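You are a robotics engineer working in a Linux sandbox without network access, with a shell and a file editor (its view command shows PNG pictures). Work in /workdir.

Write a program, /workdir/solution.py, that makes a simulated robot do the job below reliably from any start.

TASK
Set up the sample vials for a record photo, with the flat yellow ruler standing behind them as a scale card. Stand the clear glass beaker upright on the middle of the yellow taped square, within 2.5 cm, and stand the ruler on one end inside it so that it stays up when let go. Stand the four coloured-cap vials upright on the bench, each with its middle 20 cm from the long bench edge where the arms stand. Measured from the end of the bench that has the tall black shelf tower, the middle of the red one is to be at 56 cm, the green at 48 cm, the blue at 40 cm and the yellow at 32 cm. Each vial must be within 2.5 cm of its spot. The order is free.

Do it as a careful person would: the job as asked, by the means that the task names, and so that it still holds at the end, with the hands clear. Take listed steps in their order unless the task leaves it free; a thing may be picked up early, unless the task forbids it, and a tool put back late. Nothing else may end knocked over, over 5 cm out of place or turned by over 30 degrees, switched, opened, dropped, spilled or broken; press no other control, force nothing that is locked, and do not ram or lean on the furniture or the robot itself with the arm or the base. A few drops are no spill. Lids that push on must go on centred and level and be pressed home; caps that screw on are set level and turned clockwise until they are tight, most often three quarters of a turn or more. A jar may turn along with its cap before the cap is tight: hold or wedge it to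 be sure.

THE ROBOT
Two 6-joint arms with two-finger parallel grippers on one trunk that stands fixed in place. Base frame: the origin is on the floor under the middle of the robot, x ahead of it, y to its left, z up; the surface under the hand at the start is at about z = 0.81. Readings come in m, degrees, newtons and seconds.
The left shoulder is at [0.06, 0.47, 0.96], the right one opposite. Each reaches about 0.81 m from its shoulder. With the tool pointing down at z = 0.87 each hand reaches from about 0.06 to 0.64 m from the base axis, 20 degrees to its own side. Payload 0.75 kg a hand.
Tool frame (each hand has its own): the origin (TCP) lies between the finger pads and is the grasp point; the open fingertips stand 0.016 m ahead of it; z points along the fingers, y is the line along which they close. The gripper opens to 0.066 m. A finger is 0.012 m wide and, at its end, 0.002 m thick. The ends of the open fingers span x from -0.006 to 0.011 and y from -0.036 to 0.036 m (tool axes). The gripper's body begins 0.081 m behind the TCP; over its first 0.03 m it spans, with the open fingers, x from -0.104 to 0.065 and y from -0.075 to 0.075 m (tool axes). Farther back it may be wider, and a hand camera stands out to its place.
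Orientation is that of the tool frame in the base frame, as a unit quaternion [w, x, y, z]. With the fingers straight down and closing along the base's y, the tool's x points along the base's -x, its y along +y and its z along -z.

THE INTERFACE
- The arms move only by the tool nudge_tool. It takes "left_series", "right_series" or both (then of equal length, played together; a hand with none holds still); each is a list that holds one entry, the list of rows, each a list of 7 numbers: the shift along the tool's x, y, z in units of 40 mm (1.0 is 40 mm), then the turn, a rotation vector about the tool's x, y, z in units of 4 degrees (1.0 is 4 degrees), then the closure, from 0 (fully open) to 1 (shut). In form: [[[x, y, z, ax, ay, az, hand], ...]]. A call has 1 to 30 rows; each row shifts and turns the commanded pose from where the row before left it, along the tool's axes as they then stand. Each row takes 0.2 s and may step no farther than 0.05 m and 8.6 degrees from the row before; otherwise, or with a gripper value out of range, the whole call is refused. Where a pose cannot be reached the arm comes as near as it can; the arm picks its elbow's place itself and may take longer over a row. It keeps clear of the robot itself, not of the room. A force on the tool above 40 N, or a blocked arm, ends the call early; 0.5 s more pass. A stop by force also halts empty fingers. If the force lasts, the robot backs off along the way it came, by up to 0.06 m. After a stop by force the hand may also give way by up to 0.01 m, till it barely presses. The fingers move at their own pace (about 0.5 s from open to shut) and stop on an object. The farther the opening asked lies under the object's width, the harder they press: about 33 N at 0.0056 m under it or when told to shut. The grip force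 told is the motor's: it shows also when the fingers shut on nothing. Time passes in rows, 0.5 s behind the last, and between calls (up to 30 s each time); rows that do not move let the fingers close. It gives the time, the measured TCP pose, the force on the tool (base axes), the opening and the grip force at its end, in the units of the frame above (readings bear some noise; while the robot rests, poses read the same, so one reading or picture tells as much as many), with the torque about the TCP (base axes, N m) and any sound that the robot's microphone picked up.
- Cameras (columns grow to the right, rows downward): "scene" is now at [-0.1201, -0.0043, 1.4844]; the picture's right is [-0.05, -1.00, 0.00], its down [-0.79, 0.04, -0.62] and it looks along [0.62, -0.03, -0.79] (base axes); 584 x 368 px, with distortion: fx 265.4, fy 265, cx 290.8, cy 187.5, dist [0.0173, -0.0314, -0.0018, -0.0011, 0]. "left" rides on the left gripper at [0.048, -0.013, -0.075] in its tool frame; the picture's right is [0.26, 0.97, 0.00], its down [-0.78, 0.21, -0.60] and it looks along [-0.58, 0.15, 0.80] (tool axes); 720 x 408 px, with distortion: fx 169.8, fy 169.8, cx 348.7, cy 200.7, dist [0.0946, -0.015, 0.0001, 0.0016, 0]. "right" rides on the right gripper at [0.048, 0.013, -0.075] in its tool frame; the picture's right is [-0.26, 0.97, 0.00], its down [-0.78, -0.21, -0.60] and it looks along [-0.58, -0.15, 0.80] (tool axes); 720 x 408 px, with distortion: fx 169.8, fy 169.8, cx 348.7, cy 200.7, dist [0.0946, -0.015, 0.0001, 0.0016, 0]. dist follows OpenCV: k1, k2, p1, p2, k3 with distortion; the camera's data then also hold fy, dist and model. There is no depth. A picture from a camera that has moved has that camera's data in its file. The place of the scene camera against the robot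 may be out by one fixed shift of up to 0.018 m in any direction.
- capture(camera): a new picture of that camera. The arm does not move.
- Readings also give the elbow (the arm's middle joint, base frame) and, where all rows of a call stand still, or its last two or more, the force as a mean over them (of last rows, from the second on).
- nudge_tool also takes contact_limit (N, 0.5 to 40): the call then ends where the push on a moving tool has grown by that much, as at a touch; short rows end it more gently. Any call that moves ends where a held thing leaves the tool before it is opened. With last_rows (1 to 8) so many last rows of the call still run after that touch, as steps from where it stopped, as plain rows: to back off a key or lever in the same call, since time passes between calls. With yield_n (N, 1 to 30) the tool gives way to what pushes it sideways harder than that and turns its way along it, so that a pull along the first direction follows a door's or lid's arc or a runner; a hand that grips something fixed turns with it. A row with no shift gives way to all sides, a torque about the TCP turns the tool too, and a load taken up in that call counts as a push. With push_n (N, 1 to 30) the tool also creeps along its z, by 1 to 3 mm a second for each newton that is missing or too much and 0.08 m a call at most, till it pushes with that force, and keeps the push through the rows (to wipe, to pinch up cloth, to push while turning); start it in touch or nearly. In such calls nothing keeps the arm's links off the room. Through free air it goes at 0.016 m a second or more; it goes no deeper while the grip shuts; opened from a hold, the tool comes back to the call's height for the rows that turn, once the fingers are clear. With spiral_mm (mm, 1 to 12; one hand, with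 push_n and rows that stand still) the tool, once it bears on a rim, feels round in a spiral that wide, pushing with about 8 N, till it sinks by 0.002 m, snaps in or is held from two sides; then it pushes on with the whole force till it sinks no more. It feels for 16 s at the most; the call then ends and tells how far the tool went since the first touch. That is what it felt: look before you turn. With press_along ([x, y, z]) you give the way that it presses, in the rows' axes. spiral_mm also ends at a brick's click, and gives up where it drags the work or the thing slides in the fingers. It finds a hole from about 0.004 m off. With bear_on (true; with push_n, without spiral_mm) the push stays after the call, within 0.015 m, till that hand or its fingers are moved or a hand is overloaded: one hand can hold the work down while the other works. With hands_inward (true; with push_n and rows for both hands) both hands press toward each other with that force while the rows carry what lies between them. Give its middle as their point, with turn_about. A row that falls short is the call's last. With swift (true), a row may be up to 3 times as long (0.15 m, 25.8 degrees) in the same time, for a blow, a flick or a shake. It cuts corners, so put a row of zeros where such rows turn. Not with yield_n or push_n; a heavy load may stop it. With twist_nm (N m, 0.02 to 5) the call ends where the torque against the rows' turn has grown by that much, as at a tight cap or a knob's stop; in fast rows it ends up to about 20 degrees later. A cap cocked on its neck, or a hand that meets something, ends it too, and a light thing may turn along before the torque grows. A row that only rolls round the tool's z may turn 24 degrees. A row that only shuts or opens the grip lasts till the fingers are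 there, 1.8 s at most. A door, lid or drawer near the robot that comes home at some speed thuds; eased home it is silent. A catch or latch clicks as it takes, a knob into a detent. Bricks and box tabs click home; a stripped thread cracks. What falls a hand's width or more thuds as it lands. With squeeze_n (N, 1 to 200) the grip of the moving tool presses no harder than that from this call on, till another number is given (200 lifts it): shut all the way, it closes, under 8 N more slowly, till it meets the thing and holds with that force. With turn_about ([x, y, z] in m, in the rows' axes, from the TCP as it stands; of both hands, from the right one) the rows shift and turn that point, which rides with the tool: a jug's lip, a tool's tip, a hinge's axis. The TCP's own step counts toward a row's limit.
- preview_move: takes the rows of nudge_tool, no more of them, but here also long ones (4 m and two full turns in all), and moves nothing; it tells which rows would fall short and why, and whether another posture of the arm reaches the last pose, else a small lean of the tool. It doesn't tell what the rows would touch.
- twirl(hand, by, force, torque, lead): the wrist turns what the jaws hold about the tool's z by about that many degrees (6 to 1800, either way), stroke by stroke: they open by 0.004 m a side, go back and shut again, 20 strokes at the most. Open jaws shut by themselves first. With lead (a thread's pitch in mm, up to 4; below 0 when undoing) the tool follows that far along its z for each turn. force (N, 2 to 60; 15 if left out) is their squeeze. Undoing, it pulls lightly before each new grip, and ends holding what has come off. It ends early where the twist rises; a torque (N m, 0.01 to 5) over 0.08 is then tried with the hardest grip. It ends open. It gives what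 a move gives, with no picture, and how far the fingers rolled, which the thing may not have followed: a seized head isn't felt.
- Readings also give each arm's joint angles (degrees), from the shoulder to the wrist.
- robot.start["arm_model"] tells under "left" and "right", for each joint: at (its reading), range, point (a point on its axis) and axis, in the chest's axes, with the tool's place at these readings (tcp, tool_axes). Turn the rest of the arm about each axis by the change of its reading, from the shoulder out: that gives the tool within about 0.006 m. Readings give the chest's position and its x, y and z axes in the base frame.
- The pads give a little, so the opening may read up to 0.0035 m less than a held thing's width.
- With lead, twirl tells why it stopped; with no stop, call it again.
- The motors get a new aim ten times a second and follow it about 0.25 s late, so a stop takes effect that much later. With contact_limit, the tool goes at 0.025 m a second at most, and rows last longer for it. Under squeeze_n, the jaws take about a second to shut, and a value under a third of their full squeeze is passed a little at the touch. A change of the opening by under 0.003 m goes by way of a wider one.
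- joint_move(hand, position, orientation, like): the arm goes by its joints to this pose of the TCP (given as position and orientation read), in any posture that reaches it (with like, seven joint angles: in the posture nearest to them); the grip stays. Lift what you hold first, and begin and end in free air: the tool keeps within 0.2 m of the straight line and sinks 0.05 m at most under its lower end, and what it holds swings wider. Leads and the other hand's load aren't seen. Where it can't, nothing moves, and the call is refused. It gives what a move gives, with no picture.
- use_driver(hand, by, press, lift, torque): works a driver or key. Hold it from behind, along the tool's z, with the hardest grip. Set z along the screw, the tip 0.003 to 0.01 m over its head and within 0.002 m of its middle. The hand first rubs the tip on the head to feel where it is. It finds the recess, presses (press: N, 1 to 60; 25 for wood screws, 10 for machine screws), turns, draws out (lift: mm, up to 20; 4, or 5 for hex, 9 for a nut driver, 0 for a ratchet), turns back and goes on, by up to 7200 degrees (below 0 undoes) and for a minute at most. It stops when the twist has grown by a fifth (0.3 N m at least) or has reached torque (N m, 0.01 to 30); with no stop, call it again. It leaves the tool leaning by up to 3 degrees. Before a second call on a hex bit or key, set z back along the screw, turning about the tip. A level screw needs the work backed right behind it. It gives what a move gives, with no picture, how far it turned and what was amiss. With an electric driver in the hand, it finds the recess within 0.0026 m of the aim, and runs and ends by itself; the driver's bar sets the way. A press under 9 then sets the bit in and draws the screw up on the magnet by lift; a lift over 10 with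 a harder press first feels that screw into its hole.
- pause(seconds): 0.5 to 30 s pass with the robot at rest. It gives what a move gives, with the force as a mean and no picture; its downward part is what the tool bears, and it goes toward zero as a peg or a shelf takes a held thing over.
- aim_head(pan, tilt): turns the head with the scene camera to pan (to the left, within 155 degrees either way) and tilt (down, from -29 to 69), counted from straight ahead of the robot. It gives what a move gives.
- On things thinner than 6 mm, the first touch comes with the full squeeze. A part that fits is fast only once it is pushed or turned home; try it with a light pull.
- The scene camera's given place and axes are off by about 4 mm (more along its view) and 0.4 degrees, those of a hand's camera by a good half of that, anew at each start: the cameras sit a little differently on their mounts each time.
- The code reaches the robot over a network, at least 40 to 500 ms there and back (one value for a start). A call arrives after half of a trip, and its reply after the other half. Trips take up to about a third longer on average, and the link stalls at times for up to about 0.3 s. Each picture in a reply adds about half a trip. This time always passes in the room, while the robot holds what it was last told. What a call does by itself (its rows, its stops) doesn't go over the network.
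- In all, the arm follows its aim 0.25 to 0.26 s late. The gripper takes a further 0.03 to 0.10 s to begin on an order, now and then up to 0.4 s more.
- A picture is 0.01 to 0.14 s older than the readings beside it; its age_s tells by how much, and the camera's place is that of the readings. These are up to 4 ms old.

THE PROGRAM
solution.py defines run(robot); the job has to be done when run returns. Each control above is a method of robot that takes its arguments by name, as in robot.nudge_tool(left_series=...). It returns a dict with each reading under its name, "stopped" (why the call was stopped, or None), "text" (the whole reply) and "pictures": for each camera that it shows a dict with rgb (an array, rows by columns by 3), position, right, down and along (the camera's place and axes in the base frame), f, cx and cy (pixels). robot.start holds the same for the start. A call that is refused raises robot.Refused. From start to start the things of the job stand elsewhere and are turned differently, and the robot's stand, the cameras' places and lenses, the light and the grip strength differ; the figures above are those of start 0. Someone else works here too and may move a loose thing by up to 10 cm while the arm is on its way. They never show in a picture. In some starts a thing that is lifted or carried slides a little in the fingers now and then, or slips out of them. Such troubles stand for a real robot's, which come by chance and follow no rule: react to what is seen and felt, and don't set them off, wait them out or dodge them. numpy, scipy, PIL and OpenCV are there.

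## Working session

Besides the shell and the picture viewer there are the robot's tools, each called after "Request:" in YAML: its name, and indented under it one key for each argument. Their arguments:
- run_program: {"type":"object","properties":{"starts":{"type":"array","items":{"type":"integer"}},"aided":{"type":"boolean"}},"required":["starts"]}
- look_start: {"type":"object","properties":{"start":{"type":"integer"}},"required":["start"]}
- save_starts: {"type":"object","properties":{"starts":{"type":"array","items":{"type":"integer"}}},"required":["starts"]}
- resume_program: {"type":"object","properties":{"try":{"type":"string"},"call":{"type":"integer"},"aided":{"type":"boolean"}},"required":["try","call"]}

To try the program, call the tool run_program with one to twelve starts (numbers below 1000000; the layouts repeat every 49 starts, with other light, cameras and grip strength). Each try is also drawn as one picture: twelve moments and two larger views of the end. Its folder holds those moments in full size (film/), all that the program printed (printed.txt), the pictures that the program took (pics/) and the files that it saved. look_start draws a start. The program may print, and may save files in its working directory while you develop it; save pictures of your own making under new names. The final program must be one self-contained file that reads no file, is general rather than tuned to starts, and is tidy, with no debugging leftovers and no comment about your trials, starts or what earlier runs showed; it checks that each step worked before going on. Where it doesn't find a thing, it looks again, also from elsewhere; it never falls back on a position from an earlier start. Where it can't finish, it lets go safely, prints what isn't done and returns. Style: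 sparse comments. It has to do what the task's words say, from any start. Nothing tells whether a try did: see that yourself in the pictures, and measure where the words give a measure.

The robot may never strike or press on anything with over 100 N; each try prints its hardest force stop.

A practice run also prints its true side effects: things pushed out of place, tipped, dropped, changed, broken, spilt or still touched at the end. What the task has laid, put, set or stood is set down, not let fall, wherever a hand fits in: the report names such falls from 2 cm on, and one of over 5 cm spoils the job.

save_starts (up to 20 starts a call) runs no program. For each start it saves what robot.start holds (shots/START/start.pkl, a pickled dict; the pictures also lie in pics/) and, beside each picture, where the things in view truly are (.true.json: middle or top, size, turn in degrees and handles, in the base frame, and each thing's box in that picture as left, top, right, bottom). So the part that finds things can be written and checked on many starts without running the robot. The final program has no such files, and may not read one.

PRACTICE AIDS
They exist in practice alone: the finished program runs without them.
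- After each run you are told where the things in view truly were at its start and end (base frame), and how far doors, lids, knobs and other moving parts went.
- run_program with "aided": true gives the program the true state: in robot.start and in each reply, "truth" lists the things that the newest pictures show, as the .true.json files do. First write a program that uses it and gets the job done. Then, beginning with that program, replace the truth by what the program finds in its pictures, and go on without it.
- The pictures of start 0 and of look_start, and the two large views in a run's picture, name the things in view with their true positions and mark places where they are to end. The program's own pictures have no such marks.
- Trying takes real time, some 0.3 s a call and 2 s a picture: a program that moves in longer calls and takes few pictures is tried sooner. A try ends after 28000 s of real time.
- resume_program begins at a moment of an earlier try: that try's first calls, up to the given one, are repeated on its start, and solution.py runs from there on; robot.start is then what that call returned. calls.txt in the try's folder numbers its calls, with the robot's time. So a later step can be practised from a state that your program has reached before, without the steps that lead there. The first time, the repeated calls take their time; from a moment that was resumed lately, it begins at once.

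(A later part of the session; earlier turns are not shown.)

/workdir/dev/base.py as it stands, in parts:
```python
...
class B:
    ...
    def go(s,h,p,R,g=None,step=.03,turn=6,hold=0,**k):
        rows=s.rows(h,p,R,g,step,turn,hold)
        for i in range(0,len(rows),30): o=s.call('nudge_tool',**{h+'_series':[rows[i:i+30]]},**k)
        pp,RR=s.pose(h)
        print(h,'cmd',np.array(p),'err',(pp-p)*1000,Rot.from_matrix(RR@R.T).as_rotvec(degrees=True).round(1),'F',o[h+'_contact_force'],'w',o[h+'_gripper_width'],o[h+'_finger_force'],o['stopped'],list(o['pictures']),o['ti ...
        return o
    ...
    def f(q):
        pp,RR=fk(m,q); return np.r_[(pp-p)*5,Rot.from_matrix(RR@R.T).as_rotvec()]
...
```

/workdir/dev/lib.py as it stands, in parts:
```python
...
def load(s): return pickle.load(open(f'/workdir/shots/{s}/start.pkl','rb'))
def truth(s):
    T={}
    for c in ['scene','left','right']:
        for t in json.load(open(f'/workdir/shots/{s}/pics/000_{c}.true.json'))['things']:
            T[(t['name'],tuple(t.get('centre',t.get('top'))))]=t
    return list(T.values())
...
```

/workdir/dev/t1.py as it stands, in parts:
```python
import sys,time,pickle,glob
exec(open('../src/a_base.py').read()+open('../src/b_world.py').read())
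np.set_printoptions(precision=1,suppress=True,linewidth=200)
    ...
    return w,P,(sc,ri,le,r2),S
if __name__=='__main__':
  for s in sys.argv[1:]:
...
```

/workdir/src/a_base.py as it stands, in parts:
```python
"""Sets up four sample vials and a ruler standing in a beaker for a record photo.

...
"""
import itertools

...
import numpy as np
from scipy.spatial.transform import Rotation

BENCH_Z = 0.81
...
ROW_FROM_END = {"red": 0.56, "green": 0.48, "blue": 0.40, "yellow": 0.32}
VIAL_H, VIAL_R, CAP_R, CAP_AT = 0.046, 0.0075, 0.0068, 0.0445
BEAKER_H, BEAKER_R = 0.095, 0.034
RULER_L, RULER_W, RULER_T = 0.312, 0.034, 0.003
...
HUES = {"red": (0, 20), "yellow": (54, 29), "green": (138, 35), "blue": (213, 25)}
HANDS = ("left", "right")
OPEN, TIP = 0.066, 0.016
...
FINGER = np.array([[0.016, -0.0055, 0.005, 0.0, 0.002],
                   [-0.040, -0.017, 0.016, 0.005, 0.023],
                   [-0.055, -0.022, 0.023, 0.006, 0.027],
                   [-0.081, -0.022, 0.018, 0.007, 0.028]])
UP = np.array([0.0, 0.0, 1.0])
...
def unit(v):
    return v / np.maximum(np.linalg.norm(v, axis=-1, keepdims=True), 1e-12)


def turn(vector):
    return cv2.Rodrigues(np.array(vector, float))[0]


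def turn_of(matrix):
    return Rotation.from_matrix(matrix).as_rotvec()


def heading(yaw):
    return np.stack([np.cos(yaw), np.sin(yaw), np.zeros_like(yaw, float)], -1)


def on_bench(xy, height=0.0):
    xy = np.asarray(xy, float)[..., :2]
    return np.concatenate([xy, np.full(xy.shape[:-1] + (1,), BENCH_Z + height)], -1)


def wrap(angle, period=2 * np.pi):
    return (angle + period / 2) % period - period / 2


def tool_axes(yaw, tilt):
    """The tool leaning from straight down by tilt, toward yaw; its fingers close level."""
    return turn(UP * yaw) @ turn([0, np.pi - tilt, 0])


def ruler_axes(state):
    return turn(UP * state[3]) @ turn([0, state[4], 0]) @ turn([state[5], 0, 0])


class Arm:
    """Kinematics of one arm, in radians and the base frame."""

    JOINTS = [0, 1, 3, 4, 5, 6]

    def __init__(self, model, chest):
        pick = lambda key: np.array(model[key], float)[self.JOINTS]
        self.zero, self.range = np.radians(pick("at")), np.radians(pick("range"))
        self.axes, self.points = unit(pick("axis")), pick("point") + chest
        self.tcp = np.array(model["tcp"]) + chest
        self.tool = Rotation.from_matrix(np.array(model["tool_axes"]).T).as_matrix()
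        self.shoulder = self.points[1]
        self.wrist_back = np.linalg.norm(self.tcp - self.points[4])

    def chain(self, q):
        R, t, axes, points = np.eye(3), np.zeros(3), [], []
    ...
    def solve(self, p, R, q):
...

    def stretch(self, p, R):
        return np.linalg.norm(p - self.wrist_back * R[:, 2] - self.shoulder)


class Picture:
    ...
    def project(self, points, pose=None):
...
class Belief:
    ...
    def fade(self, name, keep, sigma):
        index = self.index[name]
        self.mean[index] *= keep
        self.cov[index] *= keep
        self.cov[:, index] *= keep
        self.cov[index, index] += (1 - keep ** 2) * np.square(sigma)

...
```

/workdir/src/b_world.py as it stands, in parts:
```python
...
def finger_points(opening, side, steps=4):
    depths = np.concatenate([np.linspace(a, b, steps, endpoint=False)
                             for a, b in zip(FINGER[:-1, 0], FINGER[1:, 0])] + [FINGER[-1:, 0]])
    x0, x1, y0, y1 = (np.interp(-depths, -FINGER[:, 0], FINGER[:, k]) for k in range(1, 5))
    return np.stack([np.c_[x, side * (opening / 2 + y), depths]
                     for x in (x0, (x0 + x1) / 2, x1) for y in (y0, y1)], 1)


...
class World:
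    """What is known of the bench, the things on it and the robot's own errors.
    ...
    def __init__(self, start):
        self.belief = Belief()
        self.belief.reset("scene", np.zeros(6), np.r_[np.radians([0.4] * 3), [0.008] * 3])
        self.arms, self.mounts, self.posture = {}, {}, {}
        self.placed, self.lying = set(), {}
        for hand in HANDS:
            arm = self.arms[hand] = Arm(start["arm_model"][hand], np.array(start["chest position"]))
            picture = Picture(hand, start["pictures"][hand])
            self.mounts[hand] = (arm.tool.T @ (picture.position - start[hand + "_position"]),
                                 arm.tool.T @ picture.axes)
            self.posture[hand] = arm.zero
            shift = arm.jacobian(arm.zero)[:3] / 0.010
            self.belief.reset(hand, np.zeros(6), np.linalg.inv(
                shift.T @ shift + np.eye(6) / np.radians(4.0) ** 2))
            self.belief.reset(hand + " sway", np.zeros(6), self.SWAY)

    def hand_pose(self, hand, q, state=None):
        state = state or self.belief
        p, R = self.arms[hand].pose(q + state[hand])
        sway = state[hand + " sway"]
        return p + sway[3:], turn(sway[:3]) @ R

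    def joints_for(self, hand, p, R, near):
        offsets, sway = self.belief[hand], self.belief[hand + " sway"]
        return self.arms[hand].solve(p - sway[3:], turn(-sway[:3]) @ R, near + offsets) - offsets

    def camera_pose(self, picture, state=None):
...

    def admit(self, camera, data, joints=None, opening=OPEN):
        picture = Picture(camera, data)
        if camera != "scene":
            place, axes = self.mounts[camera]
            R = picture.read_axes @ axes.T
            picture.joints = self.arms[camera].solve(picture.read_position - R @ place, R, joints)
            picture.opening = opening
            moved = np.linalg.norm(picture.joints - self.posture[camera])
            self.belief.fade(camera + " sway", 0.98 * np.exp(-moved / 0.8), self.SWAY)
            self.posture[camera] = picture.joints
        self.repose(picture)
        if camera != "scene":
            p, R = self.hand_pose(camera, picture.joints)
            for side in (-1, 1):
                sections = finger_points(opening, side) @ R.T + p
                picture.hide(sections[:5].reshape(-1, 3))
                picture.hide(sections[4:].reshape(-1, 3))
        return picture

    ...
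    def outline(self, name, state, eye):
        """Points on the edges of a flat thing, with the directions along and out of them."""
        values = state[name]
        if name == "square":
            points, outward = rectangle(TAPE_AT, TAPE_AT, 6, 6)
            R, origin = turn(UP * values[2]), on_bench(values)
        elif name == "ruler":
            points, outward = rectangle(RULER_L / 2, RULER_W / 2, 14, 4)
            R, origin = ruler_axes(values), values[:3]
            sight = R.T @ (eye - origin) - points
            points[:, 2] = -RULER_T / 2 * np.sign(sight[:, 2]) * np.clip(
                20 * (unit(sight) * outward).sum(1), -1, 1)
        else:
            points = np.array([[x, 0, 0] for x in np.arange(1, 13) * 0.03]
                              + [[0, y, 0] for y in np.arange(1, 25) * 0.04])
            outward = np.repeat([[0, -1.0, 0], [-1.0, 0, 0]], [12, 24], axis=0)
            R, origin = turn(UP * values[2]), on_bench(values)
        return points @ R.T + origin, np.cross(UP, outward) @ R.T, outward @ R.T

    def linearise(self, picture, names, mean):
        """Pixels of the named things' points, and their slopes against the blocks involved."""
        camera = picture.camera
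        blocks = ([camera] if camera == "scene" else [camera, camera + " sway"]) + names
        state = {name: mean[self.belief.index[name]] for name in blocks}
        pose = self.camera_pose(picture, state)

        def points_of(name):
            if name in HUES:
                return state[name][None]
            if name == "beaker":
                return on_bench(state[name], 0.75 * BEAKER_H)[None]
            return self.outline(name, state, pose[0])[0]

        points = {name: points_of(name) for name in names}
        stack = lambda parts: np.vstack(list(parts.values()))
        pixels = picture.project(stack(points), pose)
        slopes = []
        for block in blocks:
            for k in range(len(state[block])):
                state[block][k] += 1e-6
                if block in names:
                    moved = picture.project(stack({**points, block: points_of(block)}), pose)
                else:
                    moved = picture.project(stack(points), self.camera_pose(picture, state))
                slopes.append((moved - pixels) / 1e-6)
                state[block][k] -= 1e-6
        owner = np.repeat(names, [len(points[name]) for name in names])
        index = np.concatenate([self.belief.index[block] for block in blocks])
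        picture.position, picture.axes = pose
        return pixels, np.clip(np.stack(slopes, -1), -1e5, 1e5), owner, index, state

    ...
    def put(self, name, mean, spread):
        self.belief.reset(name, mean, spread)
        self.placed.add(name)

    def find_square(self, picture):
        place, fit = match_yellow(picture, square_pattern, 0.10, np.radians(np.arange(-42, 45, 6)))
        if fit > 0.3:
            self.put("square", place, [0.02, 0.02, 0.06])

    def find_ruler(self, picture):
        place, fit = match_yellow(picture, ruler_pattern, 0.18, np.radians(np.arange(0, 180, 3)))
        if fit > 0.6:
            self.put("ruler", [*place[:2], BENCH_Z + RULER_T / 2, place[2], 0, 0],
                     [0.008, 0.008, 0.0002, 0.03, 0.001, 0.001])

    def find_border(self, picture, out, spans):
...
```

```bash
cd /workdir; python3 - <<'EOF'
a=open('src/a_base.py').read()
a=a.replace('''class Arm:
    """Kinematics''','''def compose(frame, pose):
    return frame[0] + frame[1] @ pose[0], frame[1] @ pose[1]


def relative(frame, pose):
    return frame[1].T @ (pose[0] - frame[0]), frame[1].T @ pose[1]


def shifted(pose, vector):
    return pose[0] + vector, pose[1]


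def carried(pose, points):
    return points @ pose[1].T + pose[0]


def blend(a, b, share):
    return a[0] + share * (b[0] - a[0]), turn(share * turn_of(b[1] @ a[1].T)) @ a[1]


def trace(waypoints, step):
    """Poses after the first waypoint, at most step apart; a turn counts as a 0.25 m lever's arc."""
    poses = []
    for a, b in zip(waypoints, waypoints[1:]):
        length = max(np.linalg.norm(b[0] - a[0]), 0.25 * np.linalg.norm(turn_of(b[1] @ a[1].T)))
        count = int(np.ceil(length / step))
        poses += [blend(a, b, (k + 1) / count) for k in range(count)]
    return poses or [waypoints[-1]]


class Arm:
    """Kinematics''')
a=a.replace('''    def stretch(self, p, R):
        return np.linalg.norm(p - self.wrist_back * R[:, 2] - self.shoulder)
''','''    def wrist(self, p, R):
        return p - self.wrist_back * R[:, 2] - self.shoulder

    def bend(self, p, R):
        """Angle between the forearm and the tool; the wrist is singular where it is zero."""
        wrist = self.wrist(p, R)
        length, (upper, fore) = np.linalg.norm(wrist), self.links
        cosine = np.clip((fore ** 2 + length ** 2 - upper ** 2) / (2 * fore * length), -1, 1)
        forearm = turn(unit(np.cross(UP, wrist)) * np.arccos(cosine)) @ unit(wrist)
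        return np.arccos(np.clip(forearm @ R[:, 2], -1, 1))
''')
a=a.replace('''        self.wrist_back = np.linalg.norm(self.tcp - self.points[4])
''','''        self.wrist_back = np.linalg.norm(self.tcp - self.points[4])
        self.links = np.linalg.norm(np.diff(self.points[[1, 2, 4]], axis=0), axis=1)
''')
open('src/a_base.py','w').write(a)

b=open('src/b_world.py').read()
b=b.replace('''        self.placed, self.lying = set(), {}
''','''        self.placed, self.lying, self.ruler_hand = set(), {}, None
''')
b=b.replace('''            moved = np.linalg.norm(picture.joints - self.posture[camera])
            self.belief.fade(camera + " sway", 0.98 * np.exp(-moved / 0.8), self.SWAY)
            self.posture[camera] = picture.joints
''','''            self.note_posture(camera, picture.joints, 0.98)
''')
b=b.replace('''    def admit(self, camera, data, joints=None, opening=OPEN):
''','''    def note_posture(self, hand, q, keep=1.0):
        moved = np.linalg.norm(q - self.posture[hand])
        self.belief.fade(hand + " sway", keep * np.exp(-moved / 0.8), self.SWAY)
        self.posture[hand] = q

    def ruler_pose(self, state=None):
        state = state or self.belief
        pose = state["ruler"][:3], ruler_axes(state["ruler"])
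        if self.ruler_hand:
            return compose(self.hand_pose(self.ruler_hand, self.posture[self.ruler_hand], state), pose)
        return pose

    def frame(self, name):
        """A thing's pose: the ruler's middle with x along it, else the foot with z along the axis."""
        if name == "ruler":
            return self.ruler_pose()
        if self.lying.get(name) is None:
            return on_bench(self.belief[name]), np.eye(3)
        axis = heading(self.lying[name])
        return (on_bench(self.belief[name], VIAL_R) - (CAP_AT - 0.003) * axis,
                np.column_stack([-UP, np.cross(UP, axis), axis]))

    def admit(self, camera, data, opening=OPEN):
''')
b=b.replace("solve(picture.read_position - R @ place, R, joints)","solve(picture.read_position - R @ place, R, self.posture[camera])")
b=b.replace("R, origin = ruler_axes(values), values[:3]","origin, R = self.ruler_pose(state)")
b=b.replace('''        blocks = ([camera] if camera == "scene" else [camera, camera + " sway"]) + names
''','''        mounts = {camera, self.ruler_hand or camera}
        blocks = sorted(mounts) + [hand + " sway" for hand in HANDS if hand in mounts] + names
''')
b=b.replace('''                if block in names:
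                    moved = picture.project(stack({**points, block: points_of(block)}), pose)
                else:
                    moved = picture.project(stack(points), self.camera_pose(picture, state))
''','''                changed = {name: points_of(name) for name in names
                           if name == block or (name == "ruler" and self.ruler_hand)}
                eye = pose if block in names else self.camera_pose(picture, state)
                moved = picture.project(stack({**points, **changed}), eye)
''')
b=b.replace('''    def find_square(self''','''    def put_ruler(self, pose, spread, hand=None):
        """Notes the ruler's pose: in the base frame, or in the frame of the hand that holds it."""
        self.ruler_hand = hand
        self.put("ruler", np.r_[pose[0], Rotation.from_matrix(pose[1]).as_euler("ZYX")], spread)

    def find_square(self''')
b=b.replace('''            self.put("ruler", [*place[:2], BENCH_Z + RULER_T / 2, place[2], 0, 0],
                     [0.008, 0.008, 0.0002, 0.03, 0.001, 0.001])
''','''            self.put_ruler((on_bench(place, RULER_T / 2), turn(UP * place[2])),
                           [0.008, 0.008, 0.0002, 0.03, 0.001, 0.001])
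''')
open('src/b_world.py','w').write(b)
EOF
cat > src/c_plan.py <<'EOF'


def box_points(low, high, step):
    spans = [np.linspace(a, b, int(np.ceil((b - a) / step)) + 1) for a, b in zip(low, high)]
    points = np.array(list(itertools.product(*spans)))
    return points[(np.isclose(points, low) | np.isclose(points, high)).any(1)]


def cylinder_points(radius, height, step=0.005):
    ring = radius * heading(np.linspace(0, 2 * np.pi, int(6.3 * radius / step) + 1, endpoint=False))
    return np.vstack([ring + level * UP for level in np.linspace(0, height, int(height / step) + 1)])


BODY = box_points([-0.104, -0.075, -0.150], [0.065, 0.075, -0.081], 0.010)
SHAPES = {"beaker": cylinder_points(BEAKER_R + 0.002, BEAKER_H),
          "ruler": box_points([-RULER_L / 2, -RULER_W / 2, 0], [RULER_L / 2, RULER_W / 2, 0], 0.006),
          **{colour: cylinder_points(VIAL_R, VIAL_H) for colour in HUES}}
JAWS = {"beaker": 0.028, "ruler": 0.056, **{colour: 0.040 for colour in HUES}}
LEAST_GAP, LONGEST_REACH, LEAST_BEND = 0.007, 0.563, np.radians(8)
LIFT, HOVER = 0.025, 0.055

Plan = collections.namedtuple("Plan", "cost hand name grip pick place")


def gripper_points(opening):
    return np.vstack([finger_points(opening, side, 6).reshape(-1, 3) for side in (-1, 1)] + [BODY])


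def park_pose(hand):
    side = 1 if hand == "left" else -1
    return np.array([0.30, 0.41 * side, BENCH_Z + 0.26]), tool_axes(np.radians(-45 * side), np.radians(42))


def view_pose(name, grasp):
    """Where the hand's camera has the whole thing in sight above the fingers."""
    ahead = grasp[1][:, 2] * [1, 1, 0]
    return shifted(grasp, 0.085 * UP - (0.12 if name == "beaker" else 0.05) * ahead)


def vial_grips():
    for tilt in np.radians([0, 10, 20, 28, 35, 40, 45]):
        axes = tool_axes(0.0, tilt)
        yield ((tilt - 0.35) / 0.5) ** 2, (0.032 * UP - 0.006 * axes[:, 2], axes)


def fallen_vial_grips():
    """Grips by the fingers' corner on the bench's side; the vial's x points down while it lies."""
    for tilt, flipped in ((52, False), (56, False), (44, True), (40, True)):
        axes = tool_axes(0.0, np.radians(tilt)) @ turn(UP * np.pi * flipped)
        corner = np.array([FINGER[0, 2 if flipped else 1], 0, TIP])
        yield 0.0, (np.array([VIAL_R - 0.001, 0, 0.021]) - axes @ corner, axes)


def beaker_grips():
    """Pinches of the wall at the rim, shallower as the tool leans so the fingers clear the rim."""
    for (tilt, depth), side in itertools.product(
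            ((15, 0.024), (25, 0.024), (35, 0.022), (43, 0.020), (50, 0.017), (56, 0.015)), (1, -1)):
        axes = tool_axes(0.0, np.radians(tilt))
        corner = np.array([0.3 * depth * np.tan(np.radians(tilt + 11)), side * (BEAKER_R - 0.002), BEAKER_H - depth])
        yield ((tilt - 20) / 25) ** 2 + 0.2 * (side < 0), (corner - axes @ [FINGER[0, 2], 0, TIP], axes)


def ruler_grips():
    """Grips across the ruler with the fingertips on the bench; the ruler's +x end will be on top."""
    for tilt, along in itertools.product(np.radians([0, 8, 16, 24]), (0.0, -0.02, 0.02)):
        axes = tool_axes(0.0, tilt)
        tip = np.array([along, 0, FINGER[0, 2] * np.sin(tilt) - RULER_T / 2])
        yield (tilt / 0.25) ** 2 + (along / 0.02) ** 2, (tip - TIP * axes[:, 2], axes)


def standing_ruler(beaker, yaw, lean, height=0.0):
    """The ruler's pose when it leans toward yaw with its foot over the beaker's floor."""
    axes = turn(UP * yaw) @ turn([0, lean - np.pi / 2, 0])
    foot = on_bench(beaker, 0.003 + height) - min(0.047 * np.tan(lean), 0.024) * heading(yaw)
    return foot + RULER_L / 2 * axes[:, 0], axes


def insertion(beaker, yaw, lean):
    """The ruler's poses: short of the beaker, over it, inside it, on its floor, leaning."""
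    steep = min(lean, np.radians(12))
    over = standing_ruler(beaker, yaw, steep, BEAKER_H + 0.025)
    over = shifted(over, 0.007 * heading(yaw))
    inside = standing_ruler(beaker, yaw, min(lean, np.radians(17)), 0.02)
    return [shifted(over, -0.07 * heading(yaw)), over, inside,
            shifted(inside, -0.02 * UP), standing_ruler(beaker, yaw, lean)]


class Planner:
    """Chooses hands, grips and paths that stay within easy reach and clear of the things."""

    def __init__(self, world):
        self.world = world

    def obstacles(self, without=None):
        names = [name for name in SHAPES if name in self.world.placed and name != without]
        return cKDTree(np.vstack([carried(self.world.frame(name), SHAPES[name]) for name in names] + [-UP]))

    @staticmethod
    def crowding(tree, poses, shape):
        gap = min(tree.query(carried(pose, shape), distance_upper_bound=0.03)[0].min() for pose in poses)
        return np.inf if gap < LEAST_GAP else (max(0.025 - gap, 0) / 0.008) ** 2

    def strain(self, hand, poses):
        arm = self.world.arms[hand]
        reach = max(np.linalg.norm(arm.wrist(*pose)) for pose in poses)
        if reach > LONGEST_REACH:
            return np.inf
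        bend = min(arm.bend(*pose) for pose in poses)
        if bend < LEAST_BEND:
            return np.inf
        return (max(reach - 0.49, 0) / 0.035) ** 2 + (max(0.5 - bend, 0) / 0.25) ** 2

    def joints_along(self, hand, q, waypoints):
        """The joints at the end of a path, or None if the arm cannot follow it smoothly."""
        arm = self.world.arms[hand]
        for pose in trace(waypoints, 0.03):
            last, q = q, self.world.joints_for(hand, *pose, q)
            if (np.abs(q - last).max() > 0.7 or np.linalg.norm(arm.wrist(*pose)) > LONGEST_REACH + 0.008
                    or (q < arm.range[:, 0] + 0.08).any() or (q > arm.range[:, 1] - 0.08).any()):
                return None
        return q

    def route(self, hand, q, start, goal, shape, tree):
        """The lowest and straightest clear path: its waypoints and the joints at its end."""
        across = unit(np.cross(UP, goal[0] - start[0]))
        floor = min(start[0][2], goal[0][2])
        best = (np.inf, None, None)
        for lift, aside in itertools.product((0, 0.035, 0.085, 0.14), (0, -0.05, 0.05, -0.1, 0.1)):
            cost = 50 * lift + 8 * abs(aside)
            if cost >= best[0]:
                continue
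            a, b = (shifted(pose, max(floor + lift - pose[0][2], 0) * UP) for pose in (start, goal))
            waypoints = [start, a, shifted(blend(a, b, 0.5), aside * across), b, goal]
            cost += self.crowding(tree, trace(waypoints, 0.012), shape)
            if cost < best[0]:
                end = self.joints_along(hand, q, waypoints)
                if end is not None:
                    best = (cost, waypoints, end)
        return best[1:]

    def stances(self, hand, name, grip, frames, shape, tree):
        """The frames at which the hand can have the thing in this grip, with their costs, best first."""
        arm, found = self.world.arms[hand], []
        for frame in frames:
            grasp = compose(frame, grip)
            cost = self.strain(hand, [grasp, shifted(grasp, HOVER * UP)])
            if cost < np.inf and carried(grasp, BODY)[:, 2].min() > BENCH_Z + 0.010:
                facing = np.arctan2(-grasp[1][0, 1], grasp[1][1, 1])
                cost += (wrap(facing - arm.azimuth(grasp[0])) / 1.3) ** 2
                found.append((cost + self.crowding(tree, [grasp, shifted(grasp, HOVER * UP)], shape), frame))
        return sorted((f for f in found if f[0] < np.inf), key=lambda f: f[0])

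    def upright_frames(self, hand, xy):
        azimuth = self.world.arms[hand].azimuth(xy)
        return [(on_bench(xy), turn(UP * (azimuth + yaw))) for yaw in np.radians(np.arange(-168, 181, 12))]

    def carries(self, name, goal, start=None):
        """Ways to take a vial or the beaker and stand it on the goal, cheapest first."""
        tree, plans = self.obstacles(name), []
        if tree.query(on_bench(goal) + SHAPES[name])[0].min() < LEAST_GAP:
            return []
        fallen = start is None and self.world.lying.get(name) is not None
        grips = beaker_grips if name == "beaker" else fallen_vial_grips if fallen else vial_grips
        start = self.world.belief[name] if start is None else start
        shape = gripper_points(JAWS[name])
        for hand, (cost, grip) in itertools.product(HANDS, grips()):
            frames = [self.world.frame(name)] if fallen else self.upright_frames(hand, start)
            picks = self.stances(hand, name, grip, frames, shape, tree)
            places = self.stances(hand, name, grip, self.upright_frames(hand, goal), shape, tree) if picks else []
            plans += [Plan(cost + a + b, hand, name, grip, pick, place)
                      for (a, pick), (b, place) in itertools.product(picks[:2], places[:4 if fallen else 2])]
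        return sorted(plans, key=lambda plan: plan.cost)

    def ruler_plans(self):
        """Ways to take the ruler; each place is the yaw and the lean at which it is let go."""
        world, tree, plans = self.world, self.obstacles("ruler"), []
        middle, axes = world.frame("ruler")
        beaker, back = world.belief["beaker"], world.belief["bench"][2]
        shape = gripper_points(JAWS["ruler"])
        for hand, (cost, grip) in itertools.product(HANDS, ruler_grips()):
            frames = [(middle, axes @ turn(UP * yaw)) for yaw in (0, np.pi)]
            picks, places = self.stances(hand, "ruler", grip, frames, shape, tree), []
            for yaw, lean in itertools.product(np.radians(np.arange(-64, 65, 8)), np.radians([26, 21, 16, 11])):
                poses = [compose(frame, grip) for frame in insertion(beaker, back + yaw, lean)]
                strain = self.strain(hand, poses) if picks else np.inf
                if strain < np.inf:
                    places.append((strain + self.crowding(tree, poses[-2:], shape) + (yaw / 0.6) ** 2
                                   + ((0.46 - lean) / 0.13) ** 2, (back + yaw, lean)))
            places = sorted((p for p in places if p[0] < np.inf), key=lambda p: p[0])
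            plans += [Plan(cost + a + b, hand, "ruler", grip, pick, place)
                      for (a, pick), (b, place) in itertools.product(picks, places[:3])]
        return sorted(plans, key=lambda plan: plan.cost)

    def loaded_shape(self, name, grip):
        return np.vstack([gripper_points(0.02), (SHAPES[name] - grip[0]) @ grip[1]])

    def workable(self, plan):
        """Whether the arm can follow the plan from its parking place to the release."""
        hand, name, world = plan.hand, plan.name, self.world
        grasp = compose(plan.pick, plan.grip)
        view = view_pose(name, grasp)
        _, q = self.route(hand, world.posture[hand], park_pose(hand), view,
                          gripper_points(JAWS[name]), self.obstacles())
        if name == "ruler":
            lifted = shifted(grasp, HOVER * UP)
            ending = [compose(frame, plan.grip) for frame in insertion(world.belief["beaker"], *plan.place)]
        else:
            lifted, release = shifted(grasp, LIFT * UP), compose(plan.place, plan.grip)
            ending = [shifted(release, LIFT * UP), release, shifted(release, HOVER * UP)]
        if q is not None:
            q = self.joints_along(hand, q, [view, grasp, lifted])
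        if q is not None:
            _, q = self.route(hand, q, lifted, ending[0], self.loaded_shape(name, plan.grip), self.obstacles(name))
        return q is not None and self.joints_along(hand, q, ending) is not None

    def first_workable(self, plans):
        return next((plan for plan in plans[:14] if self.workable(plan)), None)

    def free_spots(self, name):
        """Places between the arms, in front of the row, where the thing can be put for a while."""
        tree, bench = self.obstacles(name), self.world.belief["bench"]
        spots = [np.array([bench[0] + depth, y]) for depth in (0.08, 0.14, 0.20, 0.25) for y in np.arange(-2, 3) * 0.06]
        return [spot for spot in spots if tree.query(on_bench(spot) + SHAPES[name])[0].min() > 0.03]

    def carry(self, name, goal):
        """The best plan to the goal, or to a spot from which the other hand can finish."""
        direct = self.first_workable(self.carries(name, goal))
        if direct and direct.cost < 9:
            return direct
        relays = []
        for spot in self.free_spots(name):
            second = self.carries(name, goal, spot)
            if second and np.linalg.norm(spot - self.world.belief[name][:2]) > 0.03:
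                relays += [plan._replace(cost=plan.cost + second[0].cost + 4) for plan in self.carries(name, spot)[:2]]
        relay = self.first_workable(sorted(relays, key=lambda plan: plan.cost))
        return min(filter(None, (direct, relay)), key=lambda plan: plan.cost, default=None)
EOF
sed -i 's/^import itertools$/import collections\nimport itertools/; s/^from scipy.spatial.transform import Rotation$/from scipy.spatial import cKDTree\nfrom scipy.spatial.transform import Rotation/' src/a_base.py
cd dev; cat > p1.py <<'EOF'
import sys,time,pickle
exec(open('../src/a_base.py').read()+open('../src/b_world.py').read()+open('../src/c_plan.py').read())
from lib import truth
def world(s):
    st=pickle.load(open(f'../shots/{s}/start.pkl','rb')); w=World(st); T=truth(s); g=lambda n:[t for t in T if n in t['name']]
    sq=np.array(g('square')[0]['top'][:2]); w.put('square',[*sq,0],[1e-3]*3); w.put('bench',[*(sq-[.312,.44]),0],[1e-3]*3)
    w.put('beaker',g('beaker')[0]['centre'][:2],[1e-3]*2); r=g('ruler')[0]; w.put_ruler((on_bench(r['centre'],.0015),turn(UP*np.radians(r['yaw']))),[1e-3]*6)
    V=sorted([t['centre'] for t in g('sample vial')],key=lambda c:c[1]); V=sorted(V[:2])+sorted(V[2:])
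    for c,v in zip(['blue','yellow','red','green'],V): w.put(c,on_bench(v,CAP_AT),[1e-3]*3)
    for h in HANDS: w.posture[h]=w.joints_for(h,*park_pose(h),w.posture[h])
    return w
def desc(w,p):
    if p is None: return 'NONE'
    g=compose(p.pick,p.grip); a=w.arms[p.hand]; t=np.degrees(np.arccos(-g[1][2,2])); yaw=lambda g:np.degrees(wrap(np.arctan2(-g[1][0,1],g[1][1,1])-a.azimuth(g[0])))
    s=f'{p.name[:2]}:{p.hand[0]} c{p.cost:.1f} t{t:.0f} y{yaw(g):.0f} r{np.linalg.norm(a.wrist(*g))*1e3:.0f}'
    if p.name=='ruler': return s+' ins%.0f/%.0f'%tuple(np.degrees(p.place))
    g=compose(p.place,p.grip); return s+f' y{yaw(g):.0f} r{np.linalg.norm(a.wrist(*g))*1e3:.0f}'
if __name__=='__main__':
  for s in sys.argv[1:]:
    w=world(s); pl=Planner(w); t0=time.time(); out=[]
    def do(n,goal):
        for k in range(3):
            p=pl.carry(n,goal); out.append(desc(w,p))
            if p is None: return
            w.put(n,p.place[0][:2] if n=='beaker' else on_bench(p.place[0],CAP_AT),[1e-3]*(2 if n=='beaker' else 3))
            if np.linalg.norm(p.place[0][:2]-goal)<1e-3: return
    do('beaker',w.belief['square'][:2])
    p=pl.first_workable(pl.ruler_plans()); out.append(desc(w,p))
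    w.put_ruler(standing_ruler(w.belief['beaker'],p.place[0] if p else 0,np.radians(30)),[1e-3]*6)
    for c in ['blue','yellow','green','red']: do(c,w.belief['bench'][:2]+[.2,ROW_FROM_END[c]])
    print(s,' | '.join(out),f'{time.time()-t0:.0f}s',flush=True)
EOF
python3 p1.py 0 1 2 3 4 5 6 7 8 9 10 11 12 13 14 15 16 17 18 19
```

```text
0 be:r c3.4 t56 y21 r516 y21 r474 | ru:r c1.8 t16 y40 r493 ins8/26 | bl:r c0.0 t20 y0 r370 y0 r459 | ye:r c0.0 t20 y0 r419 y0 r407 | gr:l c0.8 t35 y-36 r470 y0 r499 | re:l c0.1 t20 y0 r393 y0 r488 1s
1 be:r c2.9 t56 y-27 r448 y21 r507 | ru:l c3.0 t16 y-22 r485 ins-32/26 | bl:r c0.2 t20 y0 r343 y0 r495 | ye:r c0.0 t20 y0 r420 y0 r439 | gr:l c0.1 t28 y0 r441 y0 r482 | re:l c0.0 t20 y0 r391 y0 r452 1s
2 be:l c4.8 t56 y22 r536 y21 r486 | ru:l c1.1 t8 y-34 r419 ins-16/26 | bl:r c0.6 t35 y-36 r292 y-12 r486 | ye:r c0.0 t20 y0 r385 y0 r473 | gr:l c0.0 t20 y0 r380 y0 r473 | re:l c0.1 t20 y-12 r305 y0 r419 1s
3 be:r c8.1 t56 y22 r540 y22 r543 | ru:r c5.6 t16 y43 r510 ins32/21 | bl:r c0.6 t35 y-36 r356 y-12 r482 | ye:r c0.0 t20 y0 r445 y0 r476 | gr:l c0.6 t35 y-24 r454 y0 r493 | re:l c0.1 t20 y0 r408 y0 r489 1s
4 be:r c2.9 t56 y21 r481 y21 r507 | ru:r c2.0 t8 y38 r466 ins24/26 | bl:r c0.2 t20 y0 r352 y0 r495 | ye:r c0.0 t20 y0 r430 y0 r439 | gr:l c0.1 t28 y12 r428 y0 r483 | re:l c0.0 t20 y0 r366 y0 r452 1s
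5 be:r c6.1 t43 y21 r483 y21 r470 | be:l c1.1 t43 y21 r470 y21 r486 | ru:l c0.4 t0 y-41 r468 ins-8/26 | bl:r c1.5 t40 y-36 r364 y-12 r511 | ye:r c0.2 t28 y-12 r417 y0 r483 | gr:l c0.0 t20 y0 r402 y0 r439 | re:l c0.1 t20 y-12 r319 y0 r389 3s
6 be:r c5.2 t56 y-27 r410 y22 r542 | ru:l c1.1 t8 y-36 r452 ins-16/26 | bl:r c0.6 t35 y-36 r293 y12 r486 | ye:r c0.0 t20 y0 r359 y0 r473 | gr:l c0.0 t20 y0 r399 y0 r473 | re:l c0.1 t20 y-12 r312 y0 r419 2s
7 be:r c2.9 t56 y-27 r472 y21 r507 | ru:l c2.8 t8 y-10 r493 ins-24/21 | bl:r c0.3 t28 y-36 r290 y0 r468 | ye:r c0.0 t20 y0 r372 y0 r439 | gr:l c0.2 t28 y24 r384 y0 r482 | re:l c0.0 t20 y0 r355 y0 r452 2s
8 be:r c2.9 t56 y-27 r459 y21 r506 | ru:l c3.0 t8 y-38 r484 ins-24/21 | bl:r c0.2 t20 y0 r351 y0 r495 | ye:r c0.0 t20 y0 r420 y0 r439 | gr:l c0.1 t28 y0 r442 y0 r483 | re:l c0.0 t20 y0 r406 y0 r452 2s
9 be:r c2.9 t56 y-27 r408 y21 r507 | ru:r c2.3 t16 y14 r487 ins24/26 | bl:r c0.3 t20 y0 r343 y0 r495 | ye:r c0.0 t20 y0 r404 y0 r439 | gr:l c0.2 t28 y24 r400 y0 r483 | re:l c0.0 t20 y0 r368 y0 r452 2s
10 be:r c2.9 t56 y-27 r462 y21 r507 | ru:l c2.8 t8 y-31 r466 ins-24/21 | bl:r c0.3 t28 y-36 r294 y0 r467 | ye:r c0.0 t20 y0 r364 y0 r439 | gr:l c0.1 t28 y12 r425 y0 r483 | re:l c0.0 t20 y0 r367 y0 r452 2s
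11 be:r c4.1 t56 y22 r529 y-27 r449 | ru:r c0.6 t0 y55 r365 ins0/26 | bl:r c0.1 t20 y-24 r303 y0 r395 | ye:r c0.0 t20 y0 r373 y0 r354 | gr:r c3.3 t45 y12 r529 y-36 r402 | re:l c1.2 t40 y-24 r445 y-12 r503 2s
12 be:r c7.0 t43 y9 r512 y21 r470 | be:l c1.1 t43 y21 r470 y21 r486 | ru:l c0.2 t0 y-13 r471 ins-8/26 | bl:l c1.5 t40 y12 r512 y24 r444 | ye:r c0.2 t28 y24 r395 y0 r482 | gr:l c0.1 t20 y12 r315 y0 r439 | re:l c0.1 t10 y0 r300 y0 r425 4s
13 be:l c2.3 t50 y21 r500 y21 r499 | ru:l c1.1 t8 y-32 r433 ins-16/26 | bl:r c0.6 t35 y-36 r344 y-12 r486 | ye:r c0.0 t20 y0 r433 y0 r473 | gr:l c0.0 t20 y0 r423 y0 r473 | re:l c0.0 t20 y0 r342 y0 r419 2s
14 be:r c2.9 t56 y-27 r454 y21 r507 | ru:r c2.6 t16 y14 r504 ins24/26 | bl:r c0.3 t28 y-36 r303 y0 r468 | ye:r c0.0 t20 y0 r384 y0 r439 | gr:l c0.1 t28 y0 r442 y0 r483 | re:l c0.0 t20 y0 r399 y0 r452 2s
15 be:l c3.9 t56 y22 r525 y21 r486 | ru:l c1.2 t8 y-33 r493 ins-16/26 | bl:r c0.6 t35 y-36 r325 y12 r486 | ye:r c0.0 t20 y0 r404 y0 r473 | gr:l c0.0 t20 y0 r439 y0 r473 | re:l c0.0 t20 y0 r365 y0 r419 2s
16 be:l c3.4 t56 y21 r517 y21 r486 | ru:l c0.9 t8 y-3 r485 ins-16/26 | bl:r c0.6 t35 y36 r363 y12 r486 | ye:r c0.0 t20 y0 r428 y0 r473 | gr:l c0.0 t20 y0 r400 y0 r473 | re:l c0.1 t20 y-12 r317 y0 r419 2s
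17 be:r c5.8 t56 y21 r507 y22 r542 | ru:l c1.2 t8 y-39 r431 ins-16/26 | bl:r c0.6 t35 y-36 r313 y-12 r486 | ye:r c0.0 t20 y0 r363 y0 r473 | gr:l c0.0 t20 y0 r346 y0 r473 | re:l c0.1 t10 y0 r305 y0 r455 2s
18 be:r c2.9 t56 y21 r472 y21 r507 | ru:l c2.8 t8 y-24 r456 ins-24/21 | bl:r c0.3 t28 y-36 r288 y0 r468 | ye:r c0.0 t20 y-12 r333 y0 r439 | gr:l c0.3 t28 y24 r358 y0 r482 | re:l c0.1 t20 y12 r318 y0 r452 2s
19 be:r c5.2 t56 y-27 r471 y22 r542 | ru:l c1.6 t8 y-61 r457 ins-16/26 | bl:r c0.6 t35 y-36 r340 y-12 r486 | ye:r c0.0 t20 y0 r411 y0 r473 | gr:l c0.0 t20 y0 r427 y0 r473 | re:l c0.0 t20 y0 r335 y0 r419 2s
```

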